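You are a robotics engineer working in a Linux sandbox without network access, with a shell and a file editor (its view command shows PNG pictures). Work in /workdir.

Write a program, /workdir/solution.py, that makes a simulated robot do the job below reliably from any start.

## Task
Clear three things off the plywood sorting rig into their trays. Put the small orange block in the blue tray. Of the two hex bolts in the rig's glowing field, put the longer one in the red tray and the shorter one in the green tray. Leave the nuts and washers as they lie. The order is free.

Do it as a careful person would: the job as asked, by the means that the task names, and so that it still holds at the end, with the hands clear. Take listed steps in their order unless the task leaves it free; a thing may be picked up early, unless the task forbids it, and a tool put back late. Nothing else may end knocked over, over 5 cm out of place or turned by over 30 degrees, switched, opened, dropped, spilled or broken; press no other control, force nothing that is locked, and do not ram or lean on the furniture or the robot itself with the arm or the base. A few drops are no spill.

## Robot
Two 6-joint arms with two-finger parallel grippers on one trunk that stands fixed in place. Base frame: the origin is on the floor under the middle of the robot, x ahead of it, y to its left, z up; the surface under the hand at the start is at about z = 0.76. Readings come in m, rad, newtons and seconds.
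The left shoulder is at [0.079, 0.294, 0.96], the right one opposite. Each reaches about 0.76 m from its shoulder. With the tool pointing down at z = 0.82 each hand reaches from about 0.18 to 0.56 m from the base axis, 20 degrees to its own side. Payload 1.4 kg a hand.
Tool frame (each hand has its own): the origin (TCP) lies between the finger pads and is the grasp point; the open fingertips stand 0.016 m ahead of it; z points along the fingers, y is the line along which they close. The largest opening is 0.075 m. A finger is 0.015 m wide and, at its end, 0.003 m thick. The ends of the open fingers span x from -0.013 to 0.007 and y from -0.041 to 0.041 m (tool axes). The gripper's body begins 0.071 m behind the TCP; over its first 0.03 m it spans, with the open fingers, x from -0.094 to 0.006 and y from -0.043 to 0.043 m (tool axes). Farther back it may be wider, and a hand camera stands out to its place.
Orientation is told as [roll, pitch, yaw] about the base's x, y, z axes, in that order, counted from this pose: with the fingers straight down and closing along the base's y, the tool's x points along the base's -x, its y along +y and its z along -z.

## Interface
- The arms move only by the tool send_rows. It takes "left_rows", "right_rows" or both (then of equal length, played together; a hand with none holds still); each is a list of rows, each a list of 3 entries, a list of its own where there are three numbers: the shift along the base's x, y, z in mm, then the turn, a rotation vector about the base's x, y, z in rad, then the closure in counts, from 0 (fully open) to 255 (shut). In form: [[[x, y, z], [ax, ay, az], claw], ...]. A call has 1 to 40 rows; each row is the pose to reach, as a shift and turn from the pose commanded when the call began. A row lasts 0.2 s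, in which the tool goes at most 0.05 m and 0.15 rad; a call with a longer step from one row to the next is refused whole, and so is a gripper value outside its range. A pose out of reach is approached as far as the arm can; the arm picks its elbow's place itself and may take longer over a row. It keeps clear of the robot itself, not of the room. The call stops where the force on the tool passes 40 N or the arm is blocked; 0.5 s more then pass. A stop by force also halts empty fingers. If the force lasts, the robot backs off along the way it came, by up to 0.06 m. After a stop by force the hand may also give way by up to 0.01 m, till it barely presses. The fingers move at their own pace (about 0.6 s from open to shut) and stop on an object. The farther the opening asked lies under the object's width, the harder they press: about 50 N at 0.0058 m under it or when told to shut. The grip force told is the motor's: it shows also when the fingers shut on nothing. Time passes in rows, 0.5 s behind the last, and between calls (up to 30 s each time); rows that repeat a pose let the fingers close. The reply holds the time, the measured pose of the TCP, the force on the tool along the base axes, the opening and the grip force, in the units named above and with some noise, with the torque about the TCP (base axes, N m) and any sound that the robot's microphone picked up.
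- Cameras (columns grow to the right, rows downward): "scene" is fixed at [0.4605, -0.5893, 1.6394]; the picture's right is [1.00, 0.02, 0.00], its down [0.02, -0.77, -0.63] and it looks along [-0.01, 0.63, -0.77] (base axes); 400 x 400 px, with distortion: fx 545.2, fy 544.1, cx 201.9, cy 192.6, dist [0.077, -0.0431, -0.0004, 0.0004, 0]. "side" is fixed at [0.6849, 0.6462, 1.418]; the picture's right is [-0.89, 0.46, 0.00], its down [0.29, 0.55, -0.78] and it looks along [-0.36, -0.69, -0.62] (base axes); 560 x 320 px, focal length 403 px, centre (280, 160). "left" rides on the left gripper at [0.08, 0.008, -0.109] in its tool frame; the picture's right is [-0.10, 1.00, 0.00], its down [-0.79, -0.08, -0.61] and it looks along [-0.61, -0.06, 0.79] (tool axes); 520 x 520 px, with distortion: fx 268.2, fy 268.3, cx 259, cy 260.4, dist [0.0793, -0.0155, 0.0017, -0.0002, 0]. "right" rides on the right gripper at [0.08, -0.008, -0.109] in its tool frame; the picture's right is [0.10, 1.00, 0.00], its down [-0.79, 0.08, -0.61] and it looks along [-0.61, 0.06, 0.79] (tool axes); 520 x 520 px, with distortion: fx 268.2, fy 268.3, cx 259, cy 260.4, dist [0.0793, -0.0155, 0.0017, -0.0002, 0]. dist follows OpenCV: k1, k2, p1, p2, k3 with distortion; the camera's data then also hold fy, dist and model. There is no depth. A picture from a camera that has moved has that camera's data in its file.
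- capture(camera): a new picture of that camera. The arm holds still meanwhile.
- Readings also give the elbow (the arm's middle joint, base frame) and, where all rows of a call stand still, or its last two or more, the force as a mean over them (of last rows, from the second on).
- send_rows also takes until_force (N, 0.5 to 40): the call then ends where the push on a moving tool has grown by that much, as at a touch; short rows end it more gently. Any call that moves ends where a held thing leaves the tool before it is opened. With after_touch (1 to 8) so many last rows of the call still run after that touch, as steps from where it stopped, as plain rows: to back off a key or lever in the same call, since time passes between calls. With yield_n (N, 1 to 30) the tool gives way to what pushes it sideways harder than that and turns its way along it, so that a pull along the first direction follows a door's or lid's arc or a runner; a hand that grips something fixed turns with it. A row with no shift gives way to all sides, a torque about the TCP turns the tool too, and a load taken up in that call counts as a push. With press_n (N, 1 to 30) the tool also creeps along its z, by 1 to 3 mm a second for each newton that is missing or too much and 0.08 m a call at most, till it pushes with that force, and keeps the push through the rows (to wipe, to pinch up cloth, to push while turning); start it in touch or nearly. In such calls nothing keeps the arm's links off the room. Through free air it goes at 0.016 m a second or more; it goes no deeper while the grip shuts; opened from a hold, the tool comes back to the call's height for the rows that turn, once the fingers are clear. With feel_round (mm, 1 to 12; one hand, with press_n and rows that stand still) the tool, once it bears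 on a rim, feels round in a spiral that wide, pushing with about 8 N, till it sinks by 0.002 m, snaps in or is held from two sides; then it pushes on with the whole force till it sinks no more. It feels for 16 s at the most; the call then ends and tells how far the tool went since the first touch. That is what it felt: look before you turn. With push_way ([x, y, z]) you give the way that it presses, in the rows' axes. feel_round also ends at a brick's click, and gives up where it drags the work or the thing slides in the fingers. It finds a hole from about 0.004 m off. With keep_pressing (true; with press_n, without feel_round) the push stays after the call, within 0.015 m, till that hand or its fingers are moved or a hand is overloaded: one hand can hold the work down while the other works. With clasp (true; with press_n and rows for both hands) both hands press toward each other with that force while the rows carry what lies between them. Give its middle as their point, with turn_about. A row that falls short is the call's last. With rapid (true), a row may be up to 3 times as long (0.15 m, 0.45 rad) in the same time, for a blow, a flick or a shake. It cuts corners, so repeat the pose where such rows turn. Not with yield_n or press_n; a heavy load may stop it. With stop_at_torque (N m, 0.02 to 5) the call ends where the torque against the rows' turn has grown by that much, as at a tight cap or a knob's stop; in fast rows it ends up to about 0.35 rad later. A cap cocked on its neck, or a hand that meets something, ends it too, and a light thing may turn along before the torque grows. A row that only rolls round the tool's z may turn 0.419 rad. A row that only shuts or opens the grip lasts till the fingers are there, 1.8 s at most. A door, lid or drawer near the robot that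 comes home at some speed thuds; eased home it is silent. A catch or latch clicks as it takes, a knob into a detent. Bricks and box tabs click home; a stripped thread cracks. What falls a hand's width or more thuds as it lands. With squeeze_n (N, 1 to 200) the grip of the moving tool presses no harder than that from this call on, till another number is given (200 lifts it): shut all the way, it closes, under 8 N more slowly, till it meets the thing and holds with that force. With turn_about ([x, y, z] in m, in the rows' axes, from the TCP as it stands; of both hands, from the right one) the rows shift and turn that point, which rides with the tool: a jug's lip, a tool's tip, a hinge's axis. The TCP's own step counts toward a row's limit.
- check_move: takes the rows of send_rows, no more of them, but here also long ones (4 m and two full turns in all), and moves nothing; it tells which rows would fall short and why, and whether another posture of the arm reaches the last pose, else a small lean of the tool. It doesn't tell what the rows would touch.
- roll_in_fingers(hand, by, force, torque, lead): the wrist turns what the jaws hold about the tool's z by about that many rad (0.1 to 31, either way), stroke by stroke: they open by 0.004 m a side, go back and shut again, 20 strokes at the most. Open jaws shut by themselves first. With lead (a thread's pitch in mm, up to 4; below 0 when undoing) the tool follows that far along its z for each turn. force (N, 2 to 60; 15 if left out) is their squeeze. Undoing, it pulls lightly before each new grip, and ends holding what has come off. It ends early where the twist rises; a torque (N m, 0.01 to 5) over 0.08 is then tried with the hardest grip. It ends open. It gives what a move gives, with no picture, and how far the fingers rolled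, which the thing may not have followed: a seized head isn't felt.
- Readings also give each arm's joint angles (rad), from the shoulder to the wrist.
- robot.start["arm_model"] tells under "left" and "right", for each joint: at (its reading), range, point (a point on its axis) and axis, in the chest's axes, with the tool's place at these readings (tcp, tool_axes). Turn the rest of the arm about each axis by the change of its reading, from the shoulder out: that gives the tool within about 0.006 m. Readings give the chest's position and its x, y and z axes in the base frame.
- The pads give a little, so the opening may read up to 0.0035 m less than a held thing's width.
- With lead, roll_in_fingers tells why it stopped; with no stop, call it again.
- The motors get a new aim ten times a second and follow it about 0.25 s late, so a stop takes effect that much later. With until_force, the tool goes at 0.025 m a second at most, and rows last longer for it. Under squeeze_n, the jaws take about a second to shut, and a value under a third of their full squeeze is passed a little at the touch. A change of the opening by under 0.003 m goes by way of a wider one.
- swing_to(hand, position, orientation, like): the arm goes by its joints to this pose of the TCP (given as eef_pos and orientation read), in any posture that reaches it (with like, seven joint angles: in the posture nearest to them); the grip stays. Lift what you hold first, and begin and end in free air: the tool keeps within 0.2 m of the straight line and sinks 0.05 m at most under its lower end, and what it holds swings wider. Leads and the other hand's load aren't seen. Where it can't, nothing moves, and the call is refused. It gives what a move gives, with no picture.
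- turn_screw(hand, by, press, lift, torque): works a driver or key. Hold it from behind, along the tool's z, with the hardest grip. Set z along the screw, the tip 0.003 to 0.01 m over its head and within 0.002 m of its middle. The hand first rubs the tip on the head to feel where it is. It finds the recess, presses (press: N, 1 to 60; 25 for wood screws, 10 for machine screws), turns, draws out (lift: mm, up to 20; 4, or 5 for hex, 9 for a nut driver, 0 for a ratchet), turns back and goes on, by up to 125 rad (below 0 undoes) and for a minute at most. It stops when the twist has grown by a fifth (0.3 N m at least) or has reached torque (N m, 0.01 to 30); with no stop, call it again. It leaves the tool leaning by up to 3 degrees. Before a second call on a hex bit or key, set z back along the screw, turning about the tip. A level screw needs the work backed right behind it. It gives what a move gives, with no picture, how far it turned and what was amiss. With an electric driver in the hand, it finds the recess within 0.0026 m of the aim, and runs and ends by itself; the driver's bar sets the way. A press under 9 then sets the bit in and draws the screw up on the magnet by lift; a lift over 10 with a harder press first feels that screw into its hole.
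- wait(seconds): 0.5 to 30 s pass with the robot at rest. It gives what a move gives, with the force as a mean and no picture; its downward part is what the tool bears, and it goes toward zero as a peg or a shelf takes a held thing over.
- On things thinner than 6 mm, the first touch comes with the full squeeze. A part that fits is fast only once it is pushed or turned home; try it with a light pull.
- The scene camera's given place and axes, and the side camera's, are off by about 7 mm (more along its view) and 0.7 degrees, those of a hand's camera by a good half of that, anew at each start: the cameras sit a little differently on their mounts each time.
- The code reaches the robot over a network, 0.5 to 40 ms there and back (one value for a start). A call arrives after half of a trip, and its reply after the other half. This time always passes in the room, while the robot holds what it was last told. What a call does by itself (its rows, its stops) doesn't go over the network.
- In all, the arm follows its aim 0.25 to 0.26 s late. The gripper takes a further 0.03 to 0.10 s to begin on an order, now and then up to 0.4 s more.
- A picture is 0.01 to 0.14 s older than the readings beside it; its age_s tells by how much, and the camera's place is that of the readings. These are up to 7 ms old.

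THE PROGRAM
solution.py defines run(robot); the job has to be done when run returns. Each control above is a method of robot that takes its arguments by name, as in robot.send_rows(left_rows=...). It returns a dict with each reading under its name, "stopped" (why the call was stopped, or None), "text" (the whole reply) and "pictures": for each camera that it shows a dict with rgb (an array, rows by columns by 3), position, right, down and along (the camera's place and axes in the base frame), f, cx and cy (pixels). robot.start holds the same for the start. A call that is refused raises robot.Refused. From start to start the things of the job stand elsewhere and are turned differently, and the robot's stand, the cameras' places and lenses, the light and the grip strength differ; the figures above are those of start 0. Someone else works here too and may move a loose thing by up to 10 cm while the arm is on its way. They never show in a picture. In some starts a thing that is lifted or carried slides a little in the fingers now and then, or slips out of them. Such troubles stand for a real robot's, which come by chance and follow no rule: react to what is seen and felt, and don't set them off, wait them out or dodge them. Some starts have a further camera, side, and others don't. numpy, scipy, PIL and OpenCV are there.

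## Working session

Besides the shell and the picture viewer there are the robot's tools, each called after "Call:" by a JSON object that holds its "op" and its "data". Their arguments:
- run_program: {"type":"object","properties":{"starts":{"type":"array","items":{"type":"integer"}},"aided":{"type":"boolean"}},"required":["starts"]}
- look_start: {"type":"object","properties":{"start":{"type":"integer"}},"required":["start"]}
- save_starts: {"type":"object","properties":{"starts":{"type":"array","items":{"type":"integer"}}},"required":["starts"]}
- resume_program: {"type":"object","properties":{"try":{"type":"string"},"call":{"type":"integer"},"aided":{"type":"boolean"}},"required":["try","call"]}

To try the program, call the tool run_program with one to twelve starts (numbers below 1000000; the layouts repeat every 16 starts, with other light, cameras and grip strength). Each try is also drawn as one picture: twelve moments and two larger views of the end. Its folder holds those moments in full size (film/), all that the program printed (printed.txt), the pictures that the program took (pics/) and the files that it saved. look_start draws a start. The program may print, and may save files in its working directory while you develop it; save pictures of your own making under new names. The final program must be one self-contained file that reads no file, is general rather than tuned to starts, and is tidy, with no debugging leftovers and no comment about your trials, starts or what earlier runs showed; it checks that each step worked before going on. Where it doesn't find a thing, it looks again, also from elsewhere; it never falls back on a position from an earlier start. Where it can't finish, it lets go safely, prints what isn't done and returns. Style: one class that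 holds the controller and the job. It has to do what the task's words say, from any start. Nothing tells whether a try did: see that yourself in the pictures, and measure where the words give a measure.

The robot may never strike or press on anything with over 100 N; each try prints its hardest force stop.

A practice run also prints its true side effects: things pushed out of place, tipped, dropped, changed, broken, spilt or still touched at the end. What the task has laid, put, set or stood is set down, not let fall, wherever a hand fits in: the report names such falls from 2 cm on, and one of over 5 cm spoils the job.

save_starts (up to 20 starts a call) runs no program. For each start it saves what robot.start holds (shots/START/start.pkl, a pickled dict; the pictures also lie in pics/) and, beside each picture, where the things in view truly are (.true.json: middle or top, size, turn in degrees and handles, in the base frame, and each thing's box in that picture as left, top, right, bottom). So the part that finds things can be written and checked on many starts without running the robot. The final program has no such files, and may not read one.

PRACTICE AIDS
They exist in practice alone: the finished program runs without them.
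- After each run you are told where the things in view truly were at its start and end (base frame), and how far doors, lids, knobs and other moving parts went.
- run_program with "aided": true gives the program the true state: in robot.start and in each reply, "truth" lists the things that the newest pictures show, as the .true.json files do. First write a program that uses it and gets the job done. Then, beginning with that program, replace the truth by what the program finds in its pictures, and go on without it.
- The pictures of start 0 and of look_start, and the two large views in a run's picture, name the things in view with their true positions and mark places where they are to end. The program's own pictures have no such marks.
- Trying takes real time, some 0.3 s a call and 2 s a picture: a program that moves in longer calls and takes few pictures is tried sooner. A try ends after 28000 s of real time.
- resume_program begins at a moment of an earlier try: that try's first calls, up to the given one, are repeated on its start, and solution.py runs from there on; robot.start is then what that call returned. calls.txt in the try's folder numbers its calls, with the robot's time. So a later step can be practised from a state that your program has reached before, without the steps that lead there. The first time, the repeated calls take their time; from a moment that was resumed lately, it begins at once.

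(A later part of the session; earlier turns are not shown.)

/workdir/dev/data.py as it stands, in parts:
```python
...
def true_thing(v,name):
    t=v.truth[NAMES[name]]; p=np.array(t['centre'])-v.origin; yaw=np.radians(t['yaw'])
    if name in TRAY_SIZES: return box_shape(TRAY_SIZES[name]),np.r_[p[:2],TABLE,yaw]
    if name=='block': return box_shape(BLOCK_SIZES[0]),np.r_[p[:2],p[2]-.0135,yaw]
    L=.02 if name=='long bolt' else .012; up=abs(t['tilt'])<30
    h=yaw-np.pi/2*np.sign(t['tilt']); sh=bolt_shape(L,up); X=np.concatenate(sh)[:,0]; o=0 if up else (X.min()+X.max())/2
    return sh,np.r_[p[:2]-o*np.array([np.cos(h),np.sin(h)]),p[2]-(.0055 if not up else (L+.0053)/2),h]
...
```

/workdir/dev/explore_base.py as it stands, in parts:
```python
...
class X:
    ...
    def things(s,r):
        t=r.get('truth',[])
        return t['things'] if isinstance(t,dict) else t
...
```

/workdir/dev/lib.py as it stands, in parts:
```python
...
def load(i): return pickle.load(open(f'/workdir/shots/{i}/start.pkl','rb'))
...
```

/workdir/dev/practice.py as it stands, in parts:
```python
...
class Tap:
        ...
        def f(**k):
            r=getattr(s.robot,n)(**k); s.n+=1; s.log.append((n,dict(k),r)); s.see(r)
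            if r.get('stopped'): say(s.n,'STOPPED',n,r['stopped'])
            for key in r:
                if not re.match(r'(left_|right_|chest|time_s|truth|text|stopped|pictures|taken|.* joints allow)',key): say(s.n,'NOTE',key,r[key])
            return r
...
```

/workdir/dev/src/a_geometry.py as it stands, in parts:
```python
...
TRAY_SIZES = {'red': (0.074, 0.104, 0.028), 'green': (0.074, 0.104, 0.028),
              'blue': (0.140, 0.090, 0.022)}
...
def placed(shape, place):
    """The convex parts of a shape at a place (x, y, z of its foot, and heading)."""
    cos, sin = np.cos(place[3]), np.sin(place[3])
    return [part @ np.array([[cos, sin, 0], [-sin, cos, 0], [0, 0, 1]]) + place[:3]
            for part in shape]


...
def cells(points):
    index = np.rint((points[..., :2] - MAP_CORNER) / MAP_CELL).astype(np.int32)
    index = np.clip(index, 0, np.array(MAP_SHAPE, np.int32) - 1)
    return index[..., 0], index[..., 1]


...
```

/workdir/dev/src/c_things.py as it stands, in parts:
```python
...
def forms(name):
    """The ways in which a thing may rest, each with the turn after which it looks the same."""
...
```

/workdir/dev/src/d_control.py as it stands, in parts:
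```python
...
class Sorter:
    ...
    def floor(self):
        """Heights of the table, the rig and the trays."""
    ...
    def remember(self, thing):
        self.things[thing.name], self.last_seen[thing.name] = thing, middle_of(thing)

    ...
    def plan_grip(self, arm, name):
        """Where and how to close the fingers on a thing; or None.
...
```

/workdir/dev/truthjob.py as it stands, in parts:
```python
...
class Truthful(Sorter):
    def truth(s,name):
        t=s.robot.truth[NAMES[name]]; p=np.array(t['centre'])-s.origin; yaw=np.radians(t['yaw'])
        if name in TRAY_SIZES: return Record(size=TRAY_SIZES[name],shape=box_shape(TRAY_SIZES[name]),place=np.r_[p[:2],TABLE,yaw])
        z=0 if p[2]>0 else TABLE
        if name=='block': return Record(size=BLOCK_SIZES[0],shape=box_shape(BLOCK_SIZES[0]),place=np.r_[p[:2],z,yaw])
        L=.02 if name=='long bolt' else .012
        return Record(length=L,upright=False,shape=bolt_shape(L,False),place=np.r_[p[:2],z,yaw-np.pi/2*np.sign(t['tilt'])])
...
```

```bash
cd /workdir/dev; cat src/a_geometry.py
```

```text
"""Clear the orange block and the two hex bolts off the sorting rig into their trays.

Places are given in the rig frame, in metres: its origin is the middle of the nearer glowing
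field, x points away from the robot and z up. The arms' readings are only roughly true, so every
picture that shows the field is used to correct them against its bright edges.
"""
from contextlib import suppress
from functools import lru_cache
from types import SimpleNamespace as Record

import cv2
import numpy as np
from scipy.linalg import block_diag
from scipy.optimize import minimize
from scipy.spatial.transform import Rotation

# The rig and the table it stands on.
RIG_LEVEL = 0.82
TABLE = -0.06
TRAY_FLOOR = TABLE + 0.004
FIELD_SIDE = 0.05145
# Each lit field: near end, far end, and the top edge (x, z) of the wall that may hide the near end.
FIELDS = ((-0.0413, 0.0413, (-0.0544, 0.01685)), (0.05985, 0.16635, (0.05025, 0.0065)))
# Fixed solids: x range, y range, height at the first corner, and its rise along x and along y.
SOLIDS = (
    ((-0.080, 0.240), (-0.274, 0.090), 0.0, 0.0, 0.0),  # board
    ((-0.078, -0.015), (-0.161, -0.066), 0.010, 0.062, 0.0),  # ramp
    ((-0.058, -0.0413), (-0.072, 0.072), 0.023, -0.022, 0.0),  # walls round the fields
    ((0.166, 0.190), (-0.072, 0.072), 0.020, 0.0, 0.0),
    ((-0.058, 0.190), (-0.072, -FIELD_SIDE), 0.022, 0.0, -0.021),
    ((-0.058, 0.190), (FIELD_SIDE, 0.072), 0.001, 0.0, 0.021),
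    ((0.0413, 0.060), (-0.072, 0.072), 0.008, 0.0, 0.0),  # divider
    ((0.018, 0.122), (-0.222, -0.075), 0.012, 0.0, 0.0),  # plate
    ((0.068, 0.222), (-0.242, -0.188), 0.035, 0.0, 0.0),  # wires
    ((-0.140, 0.035), (0.220, 0.425), 0.000, 0.030, 0.0),  # console
    ((-0.116, -0.060), (0.025, 0.240), -0.044, 0.0, 0.0),  # cable
)
# Boxes to keep clear of: the lamp, its beam and its post; the trunk, in the base frame.
LAMP = (((-0.040, -0.052, 0.325), (0.100, 0.000, 0.400)),
        ((0.054, -0.052, 0.350), (0.100, 0.092, 0.400)),
        ((0.054, 0.058, 0.000), (0.250, 0.092, 0.400)))
TRUNK = (((-0.5, -0.42, 0.0), (0.155, 0.42, 1.09)),)
LAMPLIT = ((-0.18, -0.36, TABLE), (0.26, 0.12, 0.03))
MAP_CORNER, MAP_SHAPE, MAP_CELL = np.array([-0.65, -0.75]), (950, 1400), 0.001

# The things of the job.
TRAY_SIZES = {'red': (0.074, 0.104, 0.028), 'green': (0.074, 0.104, 0.028),
              'blue': (0.140, 0.090, 0.022)}
TRAY_WALL = 0.003
BLOCK_SIZES = ((0.022, 0.022, 0.027), (0.027, 0.022, 0.022))
HEAD_RADIUS, HEAD_THICKNESS, SHANK_RADIUS = 0.0075, 0.0053, 0.0038
BOLT_LENGTHS = {'long bolt': 0.020, 'short bolt': 0.012}
NUT_HEIGHT = 0.0065
GOALS = {'block': 'blue', 'long bolt': 'red', 'short bolt': 'green'}
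# Bounds on each colour: weights of log(red / green), log(blue / green) and 1 that sum above zero.
COLOURS = {'red': ((1.0, 0.5, -0.34),), 'green': ((-1.0, -0.5, -0.32), (-1.0, 0.0, 0.1)),
           'blue': ((-0.7, 0.7, -0.06),),
           'block': ((0.45, -0.9, -0.9), (1.0, 0.0, -0.25), (-1.0, -0.5, 0.4))}

# The hand, in its tool frame.
FINGERS_DOWN = np.diag([-1.0, 1.0, -1.0])
FULL_OPENING = 0.075
GRIP_FORCE = 25
TIP = np.array([0.006, 0.0, 0.016])
CAMERA_PLACE = np.array([0.08, 0.008, -0.109])
CAMERA_AXES = np.array([[-0.0974, 0.9952, -0.0006], [-0.7873, -0.0774, -0.6117],
                        [-0.6088, -0.0591, 0.7911]]).T
# A finger's cuts from the tip back: z, x of the edge far from the camera, thickness.
FINGER_CUTS = np.array([[0.016, -0.006, 0.0028], [0.011, -0.0107, 0.00375],
                        [0.004, -0.0173, 0.005], [-0.004, -0.025, 0.0063],
                        [-0.014, -0.034, 0.0087], [-0.026, -0.046, 0.014],
                        [-0.050, -0.068, 0.023], [-0.071, -0.088, 0.023]])
FINGER_INNER_EDGE = np.array([[0.006, 0.0, 0.016], [-0.006, 0.00015, 0.016],
                              [-0.021, 0.0005, 0.0], [-0.040, 0.002, -0.020]])
HAND_BOXES = (((-0.094, -0.045, -0.200), (0.006, 0.045, -0.065)),
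              ((0.075, -0.022, -0.135), (0.105, 0.022, -0.105)),
              ((0.006, -0.020, -0.160), (0.085, 0.020, -0.122)))
# The middles of the two wrist motors while the last joint is at zero, and their size.
WRIST_MOTORS, WRIST_RADIUS = np.array([[-0.04, 0.0, -0.166], [0.0, 0.0, -0.24]]), 0.05

# The joints, from the shoulder out.
OFFSET_SPREAD = np.radians([1.0, 1.3, 1.5, 3.2, 2.2, 2.4])
FRICTION_LAG = np.array([0.0015, 0.017, 0.007, 0.010, 0.005, 0.004])
LEAST_ELBOW_BEND = 0.56
MOST_INWARD_TURN = 1.3
LARGEST_JUMP = 0.007


# ---------------------------------------------------------------- frames and arms

def turn(vector):
    return Rotation.from_rotvec(vector).as_matrix()


def frame(axes=np.eye(3), origin=(0.0, 0.0, 0.0)):
    """One or many 4 x 4 poses."""
    axes, origin = np.asarray(axes), np.asarray(origin)
    pose = np.zeros(np.broadcast_shapes(axes.shape[:-2], origin.shape[:-1]) + (4, 4))
    pose[..., :3, :3], pose[..., :3, 3], pose[..., 3, 3] = axes, origin, 1.0
    return pose


def apply(pose, points):
    moved = np.atleast_2d(points) @ pose[..., :3, :3].swapaxes(-1, -2) + pose[..., None, :3, 3]
    return moved if np.ndim(points) > 1 else moved[..., 0, :]


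def difference(pose, start):
    """Shift and rotation vector that lead from start to pose."""
    spin = Rotation.from_matrix(pose[..., :3, :3] @ start[..., :3, :3].swapaxes(-1, -2))
    return np.concatenate([pose[..., :3, 3] - start[..., :3, 3], spin.as_rotvec()], axis=-1)


def raised(pose, height):
    return frame(origin=np.multiply.outer(height, [0.0, 0.0, 1.0])) @ pose


def tool_axes(heading, tilt, roll=0.0):
    """Fingers tilted from straight down toward a heading, then rolled; in degrees."""
    angles = np.stack(np.broadcast_arrays(heading, np.negative(tilt), roll), axis=-1)
    return Rotation.from_euler('ZYZ', angles, degrees=True).as_matrix() @ FINGERS_DOWN


def grid(*values):
    """All combinations of the values, one flat array for each."""
    return [axis.ravel() for axis in np.meshgrid(*values, indexing='ij')]


def forward(arm, joints):
    pose = np.eye(4)
    for twist, angle in zip(arm.twists, np.moveaxis(joints - arm.zero, -1, 0)):
        angle = angle[..., None, None]
        pose = pose @ (np.eye(4) + np.sin(angle) * twist + (1 - np.cos(angle)) * (twist @ twist))
    return pose @ arm.tool


def error_spread(arm):
    """Covariance of an arm's joint offsets and of a shift that mostly undoes them at its start pose."""
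    places = forward(arm, arm.zero + 1e-5 * np.eye(7, 6, -1))[:, :3, 3]
    effect = np.eye(9)
    effect[6:, :6] = (places[0] - places[1:]).T / 1e-5
    return effect @ np.diag(np.r_[OFFSET_SPREAD, 0.006, 0.006, 0.006]) ** 2 @ effect.T


def inverse(arm, poses, seed, low, high):
    """Joints within the limits for the poses, and by how much each is missed.

    The fingertips' place counts for more than the way they point.
    """
    def marks(pose):
        axes = pose[..., :3, :3].reshape(pose.shape[:-2] + (9,))
        return np.concatenate([apply(pose, TIP), 0.03 * axes], axis=-1)

    goal = marks(poses)
    joints = np.clip(np.broadcast_to(seed, goal.shape[:-1] + (6,)), low, high)
    for _ in range(22):
        probes = marks(forward(arm, joints[..., None, :] + 1e-5 * np.eye(7, 6, -1)))
        error = (goal - probes[..., 0, :])[..., None]
        slope = (probes[..., 1:, :] - probes[..., :1, :]) / 1e-5
        pull = (slope @ error)[..., 0]
        slope[((joints <= low) & (pull <= 0)) | ((joints >= high) & (pull >= 0))] = 0
        step = np.linalg.solve(slope @ slope.swapaxes(-1, -2) + 2e-6 * np.eye(6), slope @ error)
        step = step[..., 0] / np.maximum(1.0, np.abs(step).max(-2) / 0.35)
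        joints = np.clip(joints + step, low, high)
    return joints, np.linalg.norm(goal - marks(forward(arm, joints)), axis=-1)


# ---------------------------------------------------------------- shapes

def box(low, high):
    return np.stack(grid(*zip(low, high)), axis=-1)


def beads(corners, spacing):
    """Points along a chain of straight lines."""
    return np.concatenate([np.linspace(a, b, int(np.linalg.norm(b - a) / spacing) + 2)[:-1]
                           for a, b in zip(corners, corners[1:])] + [corners[-1:]])


def finger_points(opening):
    """Points along the edges of each of the two fingers."""
    z, far, thickness = FINGER_CUTS.T
    points = []
    for y in (0 * z, thickness):
        edge = np.concatenate([np.c_[0 * z + TIP[0], y, z][::-1], np.c_[far, y, z]])
        points += [beads(edge[:5], 0.006), beads(edge[4:12], 0.002), beads(edge[11:], 0.006)]
    finger = np.concatenate(points) + [0.0, opening / 2, 0.0]
    return [finger, finger * [1, -1, 1]]


def hand_points(opening):
    bodies = [beads(box(*ends)[[0, 1, 3, 2, 6, 7, 5, 4, 0, 2, 3, 7, 6, 4, 5, 1]], 0.012)
              for ends in HAND_BOXES]
    return np.concatenate(finger_points(opening) + bodies)


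def box_shape(size):
    half = np.array(size[:2]) / 2
    return [box([*-half, 0.0], [*half, size[2]])]


def prism(radius, sides, ends):
    angle, along = grid(np.arange(sides) * 2 * np.pi / sides, ends)
    return np.c_[along, radius * np.cos(angle), radius * np.sin(angle)]


def bolt_shape(length, upright):
    """Head and shank of a bolt that stands on its head, or lies with its tip toward x."""
    parts = [prism(HEAD_RADIUS, 6, (-HEAD_THICKNESS, 0.0)), prism(SHANK_RADIUS, 10, (0.0, length))]
    droop = np.arcsin(np.clip((0.866 * HEAD_RADIUS - SHANK_RADIUS) / length, 0.0, 0.5))
    parts = [part @ turn([0.0, -np.pi / 2 if upright else droop, 0.0]).T for part in parts]
    return [part - [parts[0][:, 0].mean(), 0.0, np.concatenate(parts)[:, 2].min()] for part in parts]


def solid_shape(xs, ys, height, rise_x, rise_y):
    corners = box([xs[0], ys[0], TABLE], [xs[1], ys[1], height])
    corners[1::2, 2] += [0.0, rise_y, rise_x, rise_x + rise_y]
    return corners


def placed(shape, place):
    """The convex parts of a shape at a place (x, y, z of its foot, and heading)."""
    cos, sin = np.cos(place[3]), np.sin(place[3])
    return [part @ np.array([[cos, sin, 0], [-sin, cos, 0], [0, 0, 1]]) + place[:3]
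            for part in shape]


# ---------------------------------------------------------------- the height map

def cells(points):
    index = np.rint((points[..., :2] - MAP_CORNER) / MAP_CELL).astype(np.int32)
    index = np.clip(index, 0, np.array(MAP_SHAPE, np.int32) - 1)
    return index[..., 0], index[..., 1]


def fixed_ground():
    ground = np.full(MAP_SHAPE, TABLE, np.float32)
    for xs, ys, height, rise_x, rise_y in SOLIDS:
        (i0, i1), (j0, j1) = cells(np.c_[xs, ys])
        top = height + np.linspace(0, rise_x, i1 - i0)[:, None] + np.linspace(0, rise_y, j1 - j0)
        ground[i0:i1, j0:j1] = np.maximum(ground[i0:i1, j0:j1], top)
    return ground


def paint(ground, part, height):
    rows, columns = cells(part)
    cv2.fillConvexPoly(ground, cv2.convexHull(np.c_[columns, rows]), float(height))


def side_room(ground, points, most):
    """How many cells each set of points can shift sideways and stay above ground; -1 if none."""
    index, room = cells(points), np.full(len(points), -1)
    for step in range(most + 1):
        room += (points[..., 2] > ground[index]).all(-1)
        brush = cv2.MORPH_RECT if step % 2 else cv2.MORPH_CROSS
        ground = cv2.dilate(ground, cv2.getStructuringElement(brush, (3, 3)))
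    return room


def needed_lift(ground, points, margin):
    """How far each set of points must rise to keep a margin from the ground."""
    size = 2 * int(margin / MAP_CELL) + 1
    widened = cv2.dilate(ground, np.ones((size, size), np.uint8))
    return (widened[cells(points)] + margin - points[..., 2]).max(-1)


def gap(points, boxes):
    """The least distance from each set of points to the boxes."""
    return np.min([np.linalg.norm(points - points.clip(*ends), axis=-1).min(-1) for ends in boxes], 0)


def hidden(ground, points, eye):
    """Which points the ground hides from an eye."""
    way = (eye - points) / np.linalg.norm(eye - points, axis=1, keepdims=True)
    line = points[:, None] + way[:, None] * np.arange(0.004, 0.12, 0.002)[:, None]
    return (line[..., 2] < ground[cells(line)] - 0.006).any(1)


def roof(heights):
    """The lowest concave curve over the heights."""
    index, result = np.arange(len(heights)), heights.copy()
    for first, last in zip(*np.triu_indices(len(heights), 2)):
        span = index[first:last + 1]
        result[span] = np.maximum(result[span], np.linspace(heights[first], heights[last], len(span)))
    return result
```

```bash
cd /workdir/dev; cat src/b_calib.py src/c_things.py
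```

```text
# ---------------------------------------------------------------- pictures

def make_view(picture, pose):
    """An undistorted picture with its camera; 'seen' marks the pixels that can be trusted."""
    lens = np.array([[picture['f'], 0, picture['cx']],
                     [0, picture.get('fy', picture['f']), picture['cy']], [0, 0, 1]], float)
    rgb = np.asarray(picture['rgb'], np.float32)
    distortion = np.array(picture.get('dist', np.zeros(5)), float)
    maps = cv2.initUndistortRectifyMap(lens, distortion, None, lens, rgb.shape[1::-1], cv2.CV_32FC1)
    seen = cv2.remap(np.ones(rgb.shape[:2], np.float32), *maps, cv2.INTER_LINEAR) > 0.99
    rgb = cv2.remap(rgb, *maps, cv2.INTER_CUBIC, borderMode=cv2.BORDER_REPLICATE).clip(0, 255)
    return Record(rgb=rgb, lens=lens, pose=pose, seen=seen, anchored=False, evidence={})


def project(lens, pose, points):
    local = (points - pose[:3, 3]) @ pose[:3, :3]
    return (local / np.maximum(local[..., 2:], 0.01)) @ lens[:2].T


def silhouette(size, lens, pose, parts):
    mask = np.zeros(size, np.uint8)
    for part in parts:
        corners = (project(lens, pose, part).clip(-2000, 2000) * 16).astype(np.int32)
        cv2.fillConvexPoly(mask, cv2.convexHull(corners), 1, shift=4)
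    return mask


def disc(radius):
    return cv2.getStructuringElement(cv2.MORPH_ELLIPSE, (2 * radius + 1,) * 2)


def grown(mask, pixels):
    return cv2.dilate(mask.astype(np.uint8), disc(pixels)) > 0


def sample(image, pixels):
    return cv2.remap(image, pixels.astype(np.float32), None, cv2.INTER_LINEAR,
                     borderMode=cv2.BORDER_REPLICATE)


def seen_at(view, image, points):
    """The values of an image where a grid of points shows in the view; 0 outside of it."""
    return sample(np.pad(image, 1).astype(np.float32), project(view.lens, view.pose, points) + 1)


def glow(view):
    """Each pixel's colours as shares of those of the lit field."""
    smooth, brush = cv2.GaussianBlur(view.rgb, (0, 0), 1.0), np.ones((5, 5))
    low, high = cv2.erode(smooth, brush), cv2.dilate(smooth, brush)
    level = low[..., :2].min(2) * view.seen * ((high - low).max(2) < 12)
    colour = np.median(smooth[level >= 0.88 * level.max()], axis=0)
    return (view.rgb / np.maximum(colour, 150.0)).astype(np.float32)


def lit_outlines(eye):
    """The four edges round what an eye at this place sees of each lit field, as pairs of ends."""
    outlines = []
    for near, far, (wall_x, wall_z) in FIELDS:
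        shade = eye[0] + (wall_x - eye[0]) * eye[2] / max(eye[2] - wall_z, 1e-4)
        start = max(near, shade)
        if start < far - 0.01:
            corners = np.array([[start, -FIELD_SIDE, 0], [far, -FIELD_SIDE, 0],
                                [far, FIELD_SIDE, 0], [start, FIELD_SIDE, 0]])
            edges = np.stack([corners, np.roll(corners, -1, axis=0)], axis=1)
            if shade > near:
                edges[3] += (eye - edges[3]) * wall_z / eye[2]
            outlines.append(edges)
    return outlines


def edge_marks(edges, count):
    """Points along straight edges, each with a second point just beyond it for the direction."""
    share = ((np.arange(count) + 0.5) / count)[:, None, None] + np.array([[0.0], [1e-3]])
    return np.concatenate([a + (b - a) * share for a, b in edges])


def with_normals(marks):
    along = marks[:, 1] - marks[:, 0]
    along /= np.linalg.norm(along, axis=1, keepdims=True) + 1e-12
    return marks[:, 0], np.c_[-along[:, 1], along[:, 0]]


def edge_offsets(image, strength, pixels, normals, reach):
    """How far along each normal the strongest edge lies, and whether there is one.

    strength takes the profiles across the edge, in half pixels, and rates each inner sample.
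    """
    steps = np.arange(-reach - 4.5, reach + 4.6, 0.5)
    rating, allowed = strength(sample(image, pixels[:, None] + normals[:, None] * steps[:, None]))
    steps = steps[6:-6]
    merit = np.where(allowed & (abs(steps) <= reach), rating * (1 - 0.02 * abs(steps)), 0.0)
    peak = steps[merit.argmax(1)]
    weight = rating.clip(0) ** 2 * (abs(steps - peak[:, None]) <= 1.5)
    return (weight * steps).sum(1) / (weight.sum(1) + 1e-9), merit.max(1) > 0


def glow_edge(profile):
    drop = profile[:, 5:-7] - profile[:, 7:-5]
    return drop, (profile[:, :-12] > 0.9) & (profile[:, 12:] < 0.75) & (drop > 0.08)


def colour_edge(profile):
    change = np.linalg.norm(profile[:, 5:-7] - profile[:, 7:-5], axis=2)
    return change, change > 4


def fit_edges(model, measure, guess, mean, spread, reaches):
    """Robust update of an uncertain state from edges in a picture.

    model gives the edge marks in pixels for a state, measure the offsets to the edges seen.
    Returns the state, its covariance and which marks agree with it.
    """
    trust = np.linalg.inv(spread)
    for reach in reaches:
        pixels, normals = with_normals(model(guess))
        offsets, found = measure(pixels, normals, reach)
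        slope = np.array([((model(guess + nudge)[:, 0] - pixels) * normals).sum(1) / 1e-6
                          for nudge in 1e-6 * np.eye(len(guess))]).T
        step = np.zeros(len(guess))
        for _ in range(5):
            weight = 2.0 * found / (1 + ((offsets - slope @ step) * 6 / reach) ** 2)
            information = trust + slope.T * weight @ slope
            step = np.linalg.solve(information, slope.T @ (weight * offsets) + trust @ (mean - guess))
        guess = guess + step
    return guess, np.linalg.inv(information), found & (abs(offsets - slope @ step) < 0.8)


def fit_mount(view, nominal, opening):
    """The hand camera's pose in the tool frame, from the outline of the open fingers."""
    z, _, thickness = FINGER_CUTS[5::-1].T
    outline = np.concatenate([np.c_[0 * z + TIP[0], thickness, z], FINGER_INNER_EDGE])
    outline = outline + [0.0, opening / 2, 0.0]
    marks = np.concatenate([edge_marks(zip(line, line[1:]), 6)
                            for line in (outline, (outline * [1, -1, 1])[::-1])])

    def mount(error):
        return frame(turn(error[3:]) @ nominal[:3, :3], nominal[:3, 3] + error[:3])

    def model(error):
        return project(view.lens, mount(error), marks)

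    shade = cv2.GaussianBlur(np.log(view.rgb.mean(2) + 15), (0, 0), 0.6)
    shifts = np.stack(grid(np.arange(-26, 27), np.arange(-26, 27)), axis=-1)
    sight = TIP - nominal[:3, 3]
    guesses = []
    for share in np.linspace(-0.1, 0.1, 11):
        pixels, normals = with_normals(model(np.r_[sight * share, 0, 0, 0]))
        outside, inside = (sample(shade, shifts[:, None] + pixels + side * normals) for side in (2, -2))
        score = (outside - inside).clip(-0.3, 0.3).mean(1)
        aside = nominal[:3, :2] @ shifts[score.argmax()] * (sight @ nominal[:3, 2]) / view.lens[0, 0]
        guesses.append((score.max(), np.r_[sight * share - aside * (1 - share), 0, 0, 0]))
    image = cv2.GaussianBlur(view.rgb, (0, 0), 0.6)
    error, _, agree = fit_edges(
        model, lambda *where: edge_offsets(image, colour_edge, *where),
        max(guesses, key=lambda guess: guess[0])[1], np.zeros(6),
        np.diag([0.005] * 3 + [0.004] * 3) ** 2, (4, 3, 2, 2, 2))
    return mount(error), agree.mean()


# ---------------------------------------------------------------- finding things

def find_glow(view):
    """Where the two lit fields lie in the view's own frame: merit, x, y and heading."""
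    cell, half = 0.003, 200
    x, y = np.meshgrid(*[np.arange(-half, half + 1) * cell] * 2, indexing='ij')
    lit = ((glow(view).min(2) > 0.93) * 2.0 - 1.0) * view.seen
    plan = seen_at(view, lit, np.stack([x, y, 0 * x], axis=-1))
    x, y = (axis[half - 66:half + 67, half - 66:half + 67] for axis in (x, y))
    found = []
    for heading in np.radians(np.arange(-30, 31, 5)):
        along, across = x * np.cos(heading) + y * np.sin(heading), y * np.cos(heading) - x * np.sin(heading)
        inside = np.any([(along > near) & (along < far) for near, far, _ in FIELDS], 0) & (abs(across) < FIELD_SIDE)
        template = np.where(inside, 1.0, -1.0 * grown(inside, 5)).astype(np.float32)
        score = cv2.matchTemplate(plan, template, cv2.TM_CCORR) / abs(template).sum()
        place = (np.array(np.unravel_index(score.argmax(), score.shape)) + 66 - half) * cell
        found.append(np.r_[score.max(), place, heading])
    return max(found, key=lambda entry: entry[0])


def covered(view, parts):
    return silhouette(view.seen.shape, view.lens, view.pose, parts) > 0


def colour_evidence(view, name):
    """Each patch of the colour counts as a whole, since glossy faces and holes do not show it.

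    Out of the lamp's warm light the block looks paler.
    """
    light = np.log(cv2.GaussianBlur(view.rgb, (0, 0), 0.9) + 8)
    bounds = np.array(COLOURS[name])
    margins = (light[..., ::2] - light[..., 1:2]) @ bounds[:, :2].T + bounds[:, 2]
    if name == 'block':
        margins += [0.35, 0.08, 0.0] * ~covered(view, [box(*LAMPLIT)])[..., None]
    margin = margins.min(2)
    if name == 'blue':
        margin -= np.clip(0.5 * np.percentile(margin[view.seen], 30) + 0.12, -0.05, 0.08)
    patches = cv2.morphologyEx(((margin > 0.04) & view.seen).astype(np.uint8), cv2.MORPH_OPEN, disc(1))
    for outline in cv2.findContours(patches, cv2.RETR_EXTERNAL, cv2.CHAIN_APPROX_SIMPLE)[0]:
        cv2.fillPoly(patches, [cv2.convexHull(outline) if name in TRAY_SIZES else outline], 1)
    return np.where(patches, 1.0, margin / 0.07)


def specks(image):
    """How much each pixel stands out from every long straight line that runs through it."""
    image, angles = image.clip(0, 255).astype(np.uint8), np.arange(24) * np.pi / 24
    lines = [cv2.line(np.zeros((45, 45), np.uint8), (22 - end).tolist(), (22 + end).tolist(), 1)
             for end in np.rint(22 * np.c_[np.cos(angles), np.sin(angles)]).astype(int)]
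    low = np.max([cv2.morphologyEx(image, cv2.MORPH_OPEN, line) for line in lines], 0)
    high = np.min([cv2.morphologyEx(image, cv2.MORPH_CLOSE, line) for line in lines], 0)
    return np.linalg.norm(high.astype(np.float32) - low, axis=2)


def steel_evidence(view):
    """Small parts show dark or glinting on the lit fields, and elsewhere as specks full of edges."""
    smooth = cv2.GaussianBlur(view.rgb, (0, 0), 0.9)
    exposure = np.sqrt(cv2.GaussianBlur(view.rgb.max(2), (0, 0), 12) + 30)
    edges = np.linalg.norm(np.gradient(np.sqrt(smooth + 4), axis=(0, 1)), axis=(0, 3)) / exposure
    light = np.log(smooth + 10)
    odd = (specks(16 * np.sqrt(smooth)) / (16 * exposure)
           + specks(128 + 70 * (light - light.mean(2, keepdims=True))) / 70)
    result = np.minimum((cv2.erode(cv2.dilate(edges, disc(4)), disc(5)) - 0.035) / 0.015,
                        (cv2.morphologyEx(odd, cv2.MORPH_CLOSE, disc(4)) - 0.22) / 0.08)
    ramp, *walls = [solid_shape(*solid).clip([-1, -1, 0], 1) for solid in SOLIDS[1:7]]
    result[covered(view, [ramp] + walls)] = 0
    if view.anchored:
        shares = glow(view)
        fields = covered(view, [outline[:, 0] for outline in lit_outlines(view.pose[:3, 3])])
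        fields = ~grown(~fields, 2) & ~covered(view, [ramp])
        result[fields] = np.maximum((0.72 - shares.min(2)) / 0.12, (shares.max(2) - 1.14) / 0.05)[fields]
    return result


def evidence(view, name):
    """Per pixel, from 1 where it looks like the thing to -1 where not; 0 where it cannot tell."""
    key = name if name in COLOURS else 'steel'
    if key not in view.evidence:
        image = colour_evidence(view, name) if name in COLOURS else steel_evidence(view)
        view.evidence[key] = (image.clip(-1, 1) * view.seen).astype(np.float32)
    return view.evidence[key]


def forms(name):
    """The ways in which a thing may rest, each with the turn after which it looks the same."""
    if name in TRAY_SIZES:
        shapes = [(box_shape(TRAY_SIZES[name]), np.pi)]
    elif name in BOLT_LENGTHS:
        shapes = [(bolt_shape(BOLT_LENGTHS[name], False), 2 * np.pi),
                  (bolt_shape(BOLT_LENGTHS[name], True), np.pi / 3)]
    elif name == 'block':
        shapes = [(box_shape(size), np.pi) for size in BLOCK_SIZES]
    else:
        shapes = [([np.roll(prism(HEAD_RADIUS, 6, (0.0, NUT_HEIGHT)), -1, axis=1)], np.pi / 3)]
    return [Record(name=name, shape=shape, period=period) for shape, period in shapes]


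@lru_cache(maxsize=None)
def extent(name):
    return np.linalg.norm(np.concatenate(forms(name if name in COLOURS else 'long bolt')[0].shape), axis=1).max()


def middle_of(thing):
    return np.mean([part.mean(0) for part in placed(thing.shape, thing.place)], axis=0)


def in_field(point):
    return FIELDS[0][0] - 0.005 < point[0] < FIELDS[1][1] and abs(point[1]) < FIELD_SIDE + 0.005


def in_tray(tray, point):
    local = (point - tray.place[:3]) @ turn([0.0, 0.0, tray.place[3]])
    return (abs(local[..., :2]) < np.array(TRAY_SIZES[tray.name][:2]) / 2 - TRAY_WALL).all(-1)


def close_ups(views, name, point):
    """The evidence round a point, as if each camera looked straight at it, all at one scale."""
    result = []
    for view in views:
        sight = point - view.pose[:3, 3]
        distance = np.linalg.norm(sight)
        pose = frame(turn(np.cross(view.pose[:3, 2], sight / distance)) @ view.pose[:3, :3], view.pose[:3, 3])
        lens = np.diag([50 * distance / extent(name)] * 2 + [1.0])
        lens[:2, 2] = 90 - project(lens, pose, point)
        warp = lens @ pose[:3, :3].T @ view.pose[:3, :3] @ np.linalg.inv(view.lens)
        result.append(Record(seen=cv2.warpPerspective(evidence(view, name), warp, (180, 180)),
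                             lens=lens, pose=pose))
    return result


def overlap(patches, form, place):
    parts = placed(form.shape, place)
    return sum(patch.seen[covered(patch, parts)].sum() for patch in patches)


def rate(patches, form, place):
    """A thing at a place; its quality is 1 if all of it and nothing round it looks like it."""
    inside, around = [], []
    for patch in patches:
        mask = covered(patch, placed(form.shape, place))
        inside.append(patch.seen[~grown(~mask, 3)])
        around.append(patch.seen[grown(mask, 6) & ~grown(mask, 2)])
    inside, around = np.concatenate(inside), np.concatenate(around)
    shown = abs(inside).sum() / (len(inside) + 1)
    inside, around = (part.sum() / max(abs(part).sum(), 0.6 * len(part), 1) for part in (inside, around))
    quality = inside - (1 + around) / 2
    return Record(name=form.name, shape=form.shape, place=place, shown=shown, inside=inside,
                  quality=quality, merit=quality + 0.3 * np.log(max(overlap(patches, form, place), 1)))


def settle(patches, form, place):
    """The thing of this form that covers the most evidence near a place."""
    steps = np.diag([0.15 * extent(form.name)] * 3 + [0.2])[[0, 1, 3]]
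    best = minimize(lambda move: -overlap(patches, form, place + move @ steps), np.zeros(3),
                    method='Nelder-Mead',
                    options={'initial_simplex': np.eye(4, 3, -1), 'xatol': 0.02, 'fatol': 5.0})
    return rate(patches, form, place + best.x @ steps)


def floor_spots(floor, middle, reach, cell):
    """A square grid of points on the floor, and which of them lie where a thing can rest."""
    steps = np.arange(-reach, reach, cell)
    points = np.stack([*np.meshgrid(middle[0] + steps, middle[1] + steps), np.zeros((len(steps),) * 2)], -1)
    points[..., 2] = floor[cells(points)]
    uneven = cv2.morphologyEx(floor, cv2.MORPH_GRADIENT, np.ones((5, 5)))[cells(points)]
    return points, (points[..., 2] < 0.001) & (uneven < 0.002) & (abs(points[..., 2] + 0.035) > 0.015)


def search(name, views, floor, middle, reach):
    """The things within reach of a point that might be this one, the likeliest first.

    Where the glow shows its outline, a part that fits a nut or the other bolt better is named so.
    """
    size, bolt = extent(name), name in BOLT_LENGTHS
    lift = [0.0, 0.0, forms(name)[0].shape[0][:, 2].mean()]
    points, level = floor_spots(floor, middle, reach, size / 16)
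    plan = np.mean([seen_at(view, evidence(view, name), points + lift) for view in views], axis=0)
    plan = cv2.GaussianBlur(plan, (0, 0), 5.0 if name in TRAY_SIZES else 2.5)
    plan = np.where(level, plan - 0.5 * cv2.GaussianBlur(plan.clip(0), (0, 0), 12.0), -1.0)
    fits, bulk = [], cv2.dilate(floor, disc(3)) + 0.006
    for _ in range(16 if bolt else 5):
        row, column = map(int, np.unravel_index(plan.argmax(), plan.shape))
        if plan[row, column] < -0.3:
            break
        spot = points[row, column]
        cv2.circle(plan, (column, row), 7 if bolt else 14, -1.0, -1)
        if all(hidden(bulk, spot[None] + lift, view.pose[:3, 3]) for view in views):
            continue
        patches = close_ups(views, name, spot + lift)
        rivals = ['nut', *BOLT_LENGTHS] if bolt and in_field(spot) else [name]
        for form in [form for rival in rivals for form in forms(rival)]:
            places = [np.r_[spot, heading] for heading in np.arange(0, form.period - 0.1, np.pi / 6)]
            places.sort(key=lambda place: -overlap(patches, form, place))
            fits += [settle(patches, form, place) for place in places[:1 + (len(places) > 4)]]
    found = []
    for thing in sorted(fits, key=lambda thing: -thing.merit):
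        if all(np.linalg.norm(middle_of(thing) - middle_of(other)) > 0.5 * size for other in found):
            found.append(thing)
    return found


def convincing(thing):
    """On the glow a bolt must be dark all over, but may touch its neighbours."""
    if thing.name in BOLT_LENGTHS and in_field(thing.place):
        return thing.inside > 0.93
    return thing.name != 'nut' and thing.quality > 0.7 and thing.shown > 0.5


def find_litter(views, floor, thing, known):
    """Points on the floor under the small parts in a tray or round a bolt, but for the known ones."""
    tray = thing.name in TRAY_SIZES
    points, level = floor_spots(floor, thing.place, 0.085 if tray else 0.05, MAP_CELL / 1.5)
    if tray:
        level &= in_tray(thing, points)
    parts = [part for other in known for part in placed(other.shape, other.place)]
    lowest = points + [0.0, 0.0, 0.0015]
    shown = np.array([seen_at(view, evidence(view, 'steel'), lowest) for view in views])
    explained = np.array([seen_at(view, grown(covered(view, parts), 2), lowest) > 0 for view in views])
    litter = level & (shown >= 0).all(0) & ((shown > 0) & ~explained).any(0)
    litter = cv2.morphologyEx(litter.astype(np.uint8), cv2.MORPH_OPEN, np.ones((2, 2))) > 0
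    return points[litter]


def grips(thing):
    """The ways to take a thing: heading of the hand, the play in it, and what the fingers span."""
    parts, heading = placed(thing.shape, thing.place), np.degrees(thing.place[3])

    def grip(points, heading, play, strictness, tip_height, merit=0.0):
        middle = np.mean([part.mean(0) for part in points], axis=0)
        return Record(points=np.concatenate(points), middle=middle, heading=heading, play=play,
                      strictness=strictness, tip_height=tip_height, merit=merit)

    if len(parts) == 1:
        return [grip(parts, heading + side, 20, 0.25, 0.005) for side in (0, 90)]
    head, shank = parts
    if np.ptp(head[:, 2]) < 1.1 * HEAD_THICKNESS:
        return [grip([shank], heading, 90, 0.0, 0.008)]
    return [grip([head], heading, 25, 0.06, 0.0015),
            grip([head[::2], shank[1::2]], heading + 90, 10, 0.15, 0.0012, merit=-0.3)]
```

```bash
cd /workdir/dev; cat plans.py; cat lib.py; cat data.py; cat brief.sh; ls ../; ls ../runs 2>/dev/null | tail -20
```

```text
exec(open('/workdir/dev/data.py').read())
sys.path.insert(0,'/workdir/dev'); import lib, time
def lit(names):
    out=[]
    for c,rr,h in names:
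        x,y=grid(np.arange(-rr,rr,.0007),np.arange(-rr,rr,.0007)); k=np.hypot(x,y)<rr; out.append(np.c_[x[k]+c[0],y[k]+c[1],0*x[k]+h-.0065])
    return np.concatenate(out)
def ang(p): 
    a=(Rotation.from_matrix(p.pose[:3,:3]@FINGERS_DOWN).as_euler('ZYZ',degrees=True)+[180,0,180]+180)%360-180
    return '%d/%d/%d r%d e%.2f'%(*np.round(a),p.room,p.joints[2])
for i in map(int,sys.argv[1:]) if sys.argv[1:] else range(16):
    st=lib.load(i); T=lib.truth(i)
    b=np.array(T['long hex bolt']['centre'])-[.665,.1,0]; o=np.array([.6801,.0924,.82])+np.r_[np.round(b[:2]/.05)*.05,0]
    s=Sorter(Record(start=st)); s.state[-4:-1]=o; v=Record(truth=T,origin=o)
    for n in NAMES:
        sh,pl=true_thing(v,n); pl[2]=TABLE if n in TRAY_SIZES else 0; s.remember(Record(name=n,shape=sh,place=pl))
    s.litter['f']=lit([((-.0281,-.0034),.0080,.0065),((.0169,-.0094),.0063,.0065),((-.0151,-.0234),.0093,.0065),((.0109,.0076),.0123,.0065)])
    s.litter['b']=lit([(np.array(T[n]['centre'])-o,r,TRAY_FLOOR+.0065) for n,r in(('black hex nut',.01),('large washer',.013),('undersize washer',.009)) if n in T])
    print(i,o[:2].round(2))
    for n in GOALS:
        th=s.things[n]; best=s.arm_for(n,middle_of(th)); line=f'   {n[:5]}'
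        for arm in s.arms:
            line+=f" | {'*' if arm is best else ' '}{arm.name[0]} lt {s.least_tilt(arm,middle_of(th))},{s.goal_tilt(arm,n)}"
            s.things[n]=th; p=s.plan_grip(arm,n)
            if not p: continue
            line+=f' grip {ang(p)} w{p.width*1e3:.0f}'
            parts=[apply(np.linalg.inv(p.pose),q) for q in placed(th.shape,th.place)]
            arm.load=Record(name=n,points=np.concatenate(parts),up=p.pose[2,:3]); s.reading[arm.name+'_width']=p.width; del s.things[n]
            r=s.plan_release(arm,*s.tray_spots(GOALS[n])); line+=' rel '+(ang(r) if r else 'NONE'); arm.load=None
        s.things.pop(n,None); print(line)
import numpy as np, cv2, pickle, json
from scipy.spatial.transform import Rotation as Rot
from scipy.optimize import least_squares
DOWN=np.diag([-1.,1.,-1.])
def rv(v): return Rot.from_rotvec(v).as_matrix()
def tool_rot(az,tilt,roll=0.):
    return rv([0,0,az])@rv([0,-tilt,0])@rv([0,0,roll])@DOWN
def read_rot(o): return Rot.from_euler('xyz',o).as_matrix()@DOWN
class Kin:
    def __init__(s,start,hand):
        m=start['arm_model'][hand]
        s.idx=[i for i,r in enumerate(m['range']) if r[1]>r[0]]
        C=np.array(start['chest axes']).T; c=np.array(start['chest position'])
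        s.at=np.array(m['at'])[s.idx]; s.rng=np.array(m['range'])[s.idx]
        s.pt=np.array(m['point'])[s.idx]@C.T+c; a=np.array(m['axis'])[s.idx]@C.T; s.ax=a/np.linalg.norm(a,axis=1)[:,None]
        s.tcp=C@np.array(m['tcp'])+c
        u,_,vt=np.linalg.svd(C@np.array(m['tool_axes']).T); s.R=u@vt
    def fk(s,q,full=False):
        R=np.eye(3); t=np.zeros(3); P=[];A=[]
        for a,p,d in zip(s.ax,s.pt,np.asarray(q)-s.at):
            P.append(R@p+t);A.append(R@a)
            Q=cv2.Rodrigues(a*d)[0]
            t=t+R@(p-Q@p); R=R@Q
        if full: return R@s.tcp+t,R@s.R,np.array(P),np.array(A)
        return R@s.tcp+t,R@s.R
    def ik(s,p,R,q=None,it=60):
        q=(s.at if q is None else q).copy()
        lo=s.rng[:,0].copy(); lo[2]=0.26
        for _ in range(it):
            pp,RR,P,A=s.fk(q,True)
            e=np.r_[p-pp,0.2*cv2.Rodrigues(R@RR.T)[0].ravel()]
            if np.linalg.norm(e)<1e-5: break
            J=np.vstack([np.cross(A,pp-P).T,0.2*A.T])
            dq=np.linalg.solve(J.T@J+1e-4*np.eye(6),J.T@e)
            q=np.clip(q+dq*min(1,0.4/np.abs(dq).max()),lo,s.rng[:,1])
        return q,np.linalg.norm(e)
class Cam:
    def __init__(s,d):
        s.rgb=d.get('rgb'); s.p=np.array(d['position'],float)
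        u,_,vt=np.linalg.svd(np.array([d['right'],d['down'],d['along']]).T); s.R=u@vt
        s.K=np.array([[d['f'],0,d['cx']],[0,d.get('fy',d['f']),d['cy']],[0,0,1.]])
        s.D=np.array(d.get('dist',np.zeros(5)),float)
    def proj(s,X):
        X=np.asarray(X,float); c=(X.reshape(-1,3)-s.p)@s.R
        return cv2.projectPoints(c,np.zeros(3),np.zeros(3),s.K,s.D)[0].reshape(X.shape[:-1]+(2,))
    def ray(s,uv):
        uv=np.asarray(uv,float); n=cv2.undistortPoints(uv.reshape(-1,1,2),s.K,s.D).reshape(-1,2)
        d=np.c_[n,np.ones(len(n))]@s.R.T
        return (d/np.linalg.norm(d,axis=1)[:,None]).reshape(uv.shape[:-1]+(3,))
    def plane(s,uv,z):
        d=s.ray(uv); return s.p+d*((z-s.p[2])/d[...,2:3])
def load(i): return pickle.load(open(f'/workdir/shots/{i}/start.pkl','rb'))
def truth(i):
    th={}
    for c in ['scene','side','left','right']:
        try:
            for t in json.load(open(f'/workdir/shots/{i}/pics/000_{c}.true.json'))['things']: th[t['name']]=t
        except FileNotFoundError: pass
    return th
import sys,os,glob,pickle; 
cwd=os.getcwd(); os.chdir('/tmp')
exec(compile(''.join(open(f).read() for f in sorted(glob.glob('/workdir/dev/src/[a-d]_*.py'))),'core','exec')); os.chdir(cwd)
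np.set_printoptions(suppress=True,precision=3,linewidth=170)
NAMES={'long bolt':'long hex bolt','short bolt':'short hex bolt','block':'small orange block','red':'red reject tray','green':'green pass tray','blue':'blue goods tray'}
def views(run):
    L=pickle.load(open(f'/workdir/runs/{run}/log.pkl','rb')); out=[]
    for i,(n,k,r) in enumerate(L):
        if n=='view':
            j=i-1
            while L[j][0]!='capture': j-=1
            v=make_view(L[j][2]['pictures'][r['arm']],r['pose']); v.seen=np.unpackbits(r['seen'])[:520*520].reshape(520,520)>0
            v.i=j; v.arm=r['arm']; v.anchored=r['anchored']; v.truth=r['truth']; v.origin=r['origin']; v.n=sum(e[0]!='view' for e in L[:i])-1;  v.run=run; out.append(v)
    return out
def show(ims,cols,f='a'):
    ims=[np.ascontiguousarray(np.clip(i,0,255).astype(np.uint8)) for i in ims]
    while len(ims)%cols: ims.append(ims[0]*0)
    cv2.imwrite(f'/workdir/view/{f}.png',np.vstack([np.hstack(ims[i:i+cols]) for i in range(0,len(ims),cols)])[...,::-1])
def true_thing(v,name):
    t=v.truth[NAMES[name]]; p=np.array(t['centre'])-v.origin; yaw=np.radians(t['yaw'])
    if name in TRAY_SIZES: return box_shape(TRAY_SIZES[name]),np.r_[p[:2],TABLE,yaw]
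    if name=='block': return box_shape(BLOCK_SIZES[0]),np.r_[p[:2],p[2]-.0135,yaw]
    L=.02 if name=='long bolt' else .012; up=abs(t['tilt'])<30
    h=yaw-np.pi/2*np.sign(t['tilt']); sh=bolt_shape(L,up); X=np.concatenate(sh)[:,0]; o=0 if up else (X.min()+X.max())/2
    return sh,np.r_[p[:2]-o*np.array([np.cos(h),np.sin(h)]),p[2]-(.0055 if not up else (L+.0053)/2),h]
RUNS=['006_start0']+[f'007_start{i}' for i in (1,2,3,4)]
#!/bin/bash
# brief.sh RUNPREFIX : unusual lines of each run
for d in /workdir/runs/$1*; do echo "== $(basename $d) $(tail -1 $d/dev.txt | cut -d' ' -f1) calls"; 
awk '/TRUTH/ || /STOPPED/ || /NOTE/ || /MOVED/ || /FAILED/ || /NOT IN/ || /ASIDE/ || /Error/ || (/SURVEY/ && $1>15) || /RELEASE.*NO PLAN/ {print}' $d/dev.txt | cut -c1-${2:-150} | head -${3:-14}; grep -h -i -e slipped -e Stopped $d/printed.txt; done
dev
pics
runs
shots
solution.py
start0
view
010_start10
010_start13
010_start14
010_start15
010_start6
010_start9
011_start16
011_start17
011_start18
011_start19
011_start20
011_start21
011_start22
011_start23
012_start24
012_start25
012_start26
012_start27
012_start28
012_start30
```

```bash
cd /workdir/dev; cat > cover.py <<'E'
# cover.py LAYOUT NAME : where on the table a dropped thing can be gripped
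exec(open('/workdir/dev/data.py').read())
sys.path.insert(0,'/workdir/dev'); import lib, time
i=int(sys.argv[1]); n=sys.argv[2].replace('_',' '); step=float(sys.argv[3]) if len(sys.argv)>3 else .03
st=lib.load(i); T=lib.truth(i)
b=np.array(T['long hex bolt']['centre'])-[.665,.1,0]; o=np.array([.6801,.0924,.82])+np.r_[np.round(b[:2]/.05)*.05,0]
s=Sorter(Record(start=st)); s.state[-4:-1]=o; v=Record(truth=T,origin=o)
for k in TRAY_SIZES:
    sh,pl=true_thing(v,k); s.remember(Record(name=k,shape=sh,place=pl))
rng=np.random.default_rng(0); floor=s.floor(); form=forms(n)[0]; t0=time.time(); cnt=[0,0]
print('origin',o,'trays',{k:s.things[k].place.round(3).tolist() for k in TRAY_SIZES})
for x in np.arange(-.015,-.36,-step):
    line='%6.3f '%x
    for y in np.arange(.16,-.36,-step):
        pl=np.r_[x,y,0,rng.uniform(0,2*np.pi)]; P=np.concatenate(placed(form.shape,pl)); f=floor[cells(P)]
        if np.ptp(f)>.001 or f.max()>.001: line+='  #'; continue
        pl[2]=f.max(); s.remember(Record(name=n,shape=form.shape,place=pl))
        ps=[s.plan_grip(a,n) for a in s.arms]; r=max([p.room for p in ps if p],default=-1); cnt[r>=0]+=1
        line+='  -' if r<0 else '%3d'%r
    print(line,flush=True)
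print(cnt,round(time.time()-t0))
E
(python3 cover.py 11 block > /tmp/c1.txt &  python3 cover.py 11 long_bolt > /tmp/c2.txt; wait); cat /tmp/c1.txt /tmp/c2.txt
```

```text
origin [ 0.63  -0.008  0.82 ] trays {'red': [-0.245, -0.188, -0.06, 2.95], 'green': [-0.226, 0.009, -0.06, -2.304], 'blue': [-0.223, 0.191, -0.06, -1.449]}
origin [ 0.63  -0.008  0.82 ] trays {'red': [-0.245, -0.188, -0.06, 2.95], 'green': [-0.226, 0.009, -0.06, -2.304], 'blue': [-0.223, 0.191, -0.06, -1.449]}Traceback (most recent call last):
  File "/workdir/dev/cover.py", line 18, in <module>
    ps=[s.plan_grip(a,n) for a in s.arms]; r=max([p.room for p in ps if p],default=-1); cnt[r>=0]+=1
                                                                                        ~~~^^^^^^
TypeError: list indices must be integers or slices, not numpy.bool
Traceback (most recent call last):
  File "/workdir/dev/cover.py", line 18, in <module>
    ps=[s.plan_grip(a,n) for a in s.arms]; r=max([p.room for p in ps if p],default=-1); cnt[r>=0]+=1
                                                                                        ~~~^^^^^^
TypeError: list indices must be integers or slices, not numpy.bool
```

```bash
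cd /workdir/dev; sed -i 's/cnt\[r>=0\]/cnt[int(r>=0)]/' cover.py; export OMP_NUM_THREADS=1; (python3 cover.py 11 block > /tmp/c1.txt &  python3 cover.py 11 long_bolt > /tmp/c2.txt; wait); cat /tmp/c1.txt /tmp/c2.txt
```

```text
origin [ 0.63  -0.008  0.82 ] trays {'red': [-0.245, -0.188, -0.06, 2.95], 'green': [-0.226, 0.009, -0.06, -2.304], 'blue': [-0.223, 0.191, -0.06, -1.449]}
-0.015  10  -  #  #  #  4  4  #  #  #  #  # 10 10 10  - 10 10
-0.045   7  -  #  #  #  #  #  #  #  #  #  # 10 10  #  - 10 10
-0.075  10  #  #  #  #  #  #  #  #  #  #  #  #  #  #  7 10 10
-0.105   #  #  #  #  #  -  - 10  -  -  7  - 10 10  9 10 10 10
-0.135   9  9 10  6  3 10 10 10 10 10 10 10 10 10 10 10 10 10
-0.165   #  # 10 10  9  #  1  9 10 10 10 10 10 10 10 10 10 10
-0.195   5  #  7  9  #  #  #  # 10  9  2  #  #  4 10 10 10 10
-0.225  10  #  2  #  #  9  #  # 10 10  #  1  3  #  4 10 10 10
-0.255   #  #  8  #  #  2  # 10 10  9  #  3  7  #  2 10 10 10
-0.285   9  9 10 10  #  # 10 10 10 10  #  #  #  # 10 10 10 10
-0.315  10 10 10 10 10  7 10 10 10 10 10 10 10  9 10 10 10 10
-0.345  10 10 10 10 10 10 10 10 10 10 10 10 10 10 10 10 10 10
[9, 139] 121
origin [ 0.63  -0.008  0.82 ] trays {'red': [-0.245, -0.188, -0.06, 2.95], 'green': [-0.226, 0.009, -0.06, -2.304], 'blue': [-0.223, 0.191, -0.06, -1.449]}
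-0.015  10 10  -  #  4  4  4  #  #  #  #  -  8 10  #  # 10 10
-0.045   0  #  -  #  #  #  #  #  #  #  #  - 10 10 10  - 10 10
-0.075  10  #  #  #  #  #  #  #  #  #  #  #  #  #  #  # 10 10
-0.105   # 10  #  8 10  -  -  -  9  -  6  6  6 10  9 10 10 10
-0.135   9  #  9  9  3 10 10 10 10 10 10 10 10 10 10 10 10 10
-0.165   -  1  9 10  7  #  5 10 10 10 10 10 10 10 10 10 10 10
-0.195   #  #  7 10  #  #  #  # 10 10  #  -  #  # 10 10 10 10
-0.225  10  -  3  -  - 10  -  # 10 10  #  3  #  -  6 10 10 10
-0.255   #  #  7  #  #  0  # 10 10  #  # 10 10  -  5 10 10 10
-0.285  10 10 10 10  0  # 10 10 10 10  0  #  #  # 10 10 10 10
-0.315  10 10 10 10 10 10 10 10 10 10 10 10 10  9 10 10 10 10
-0.345  10 10 10 10 10 10 10 10 10 10 10 10 10 10 10 10 10 10
[17, 141] 137
```

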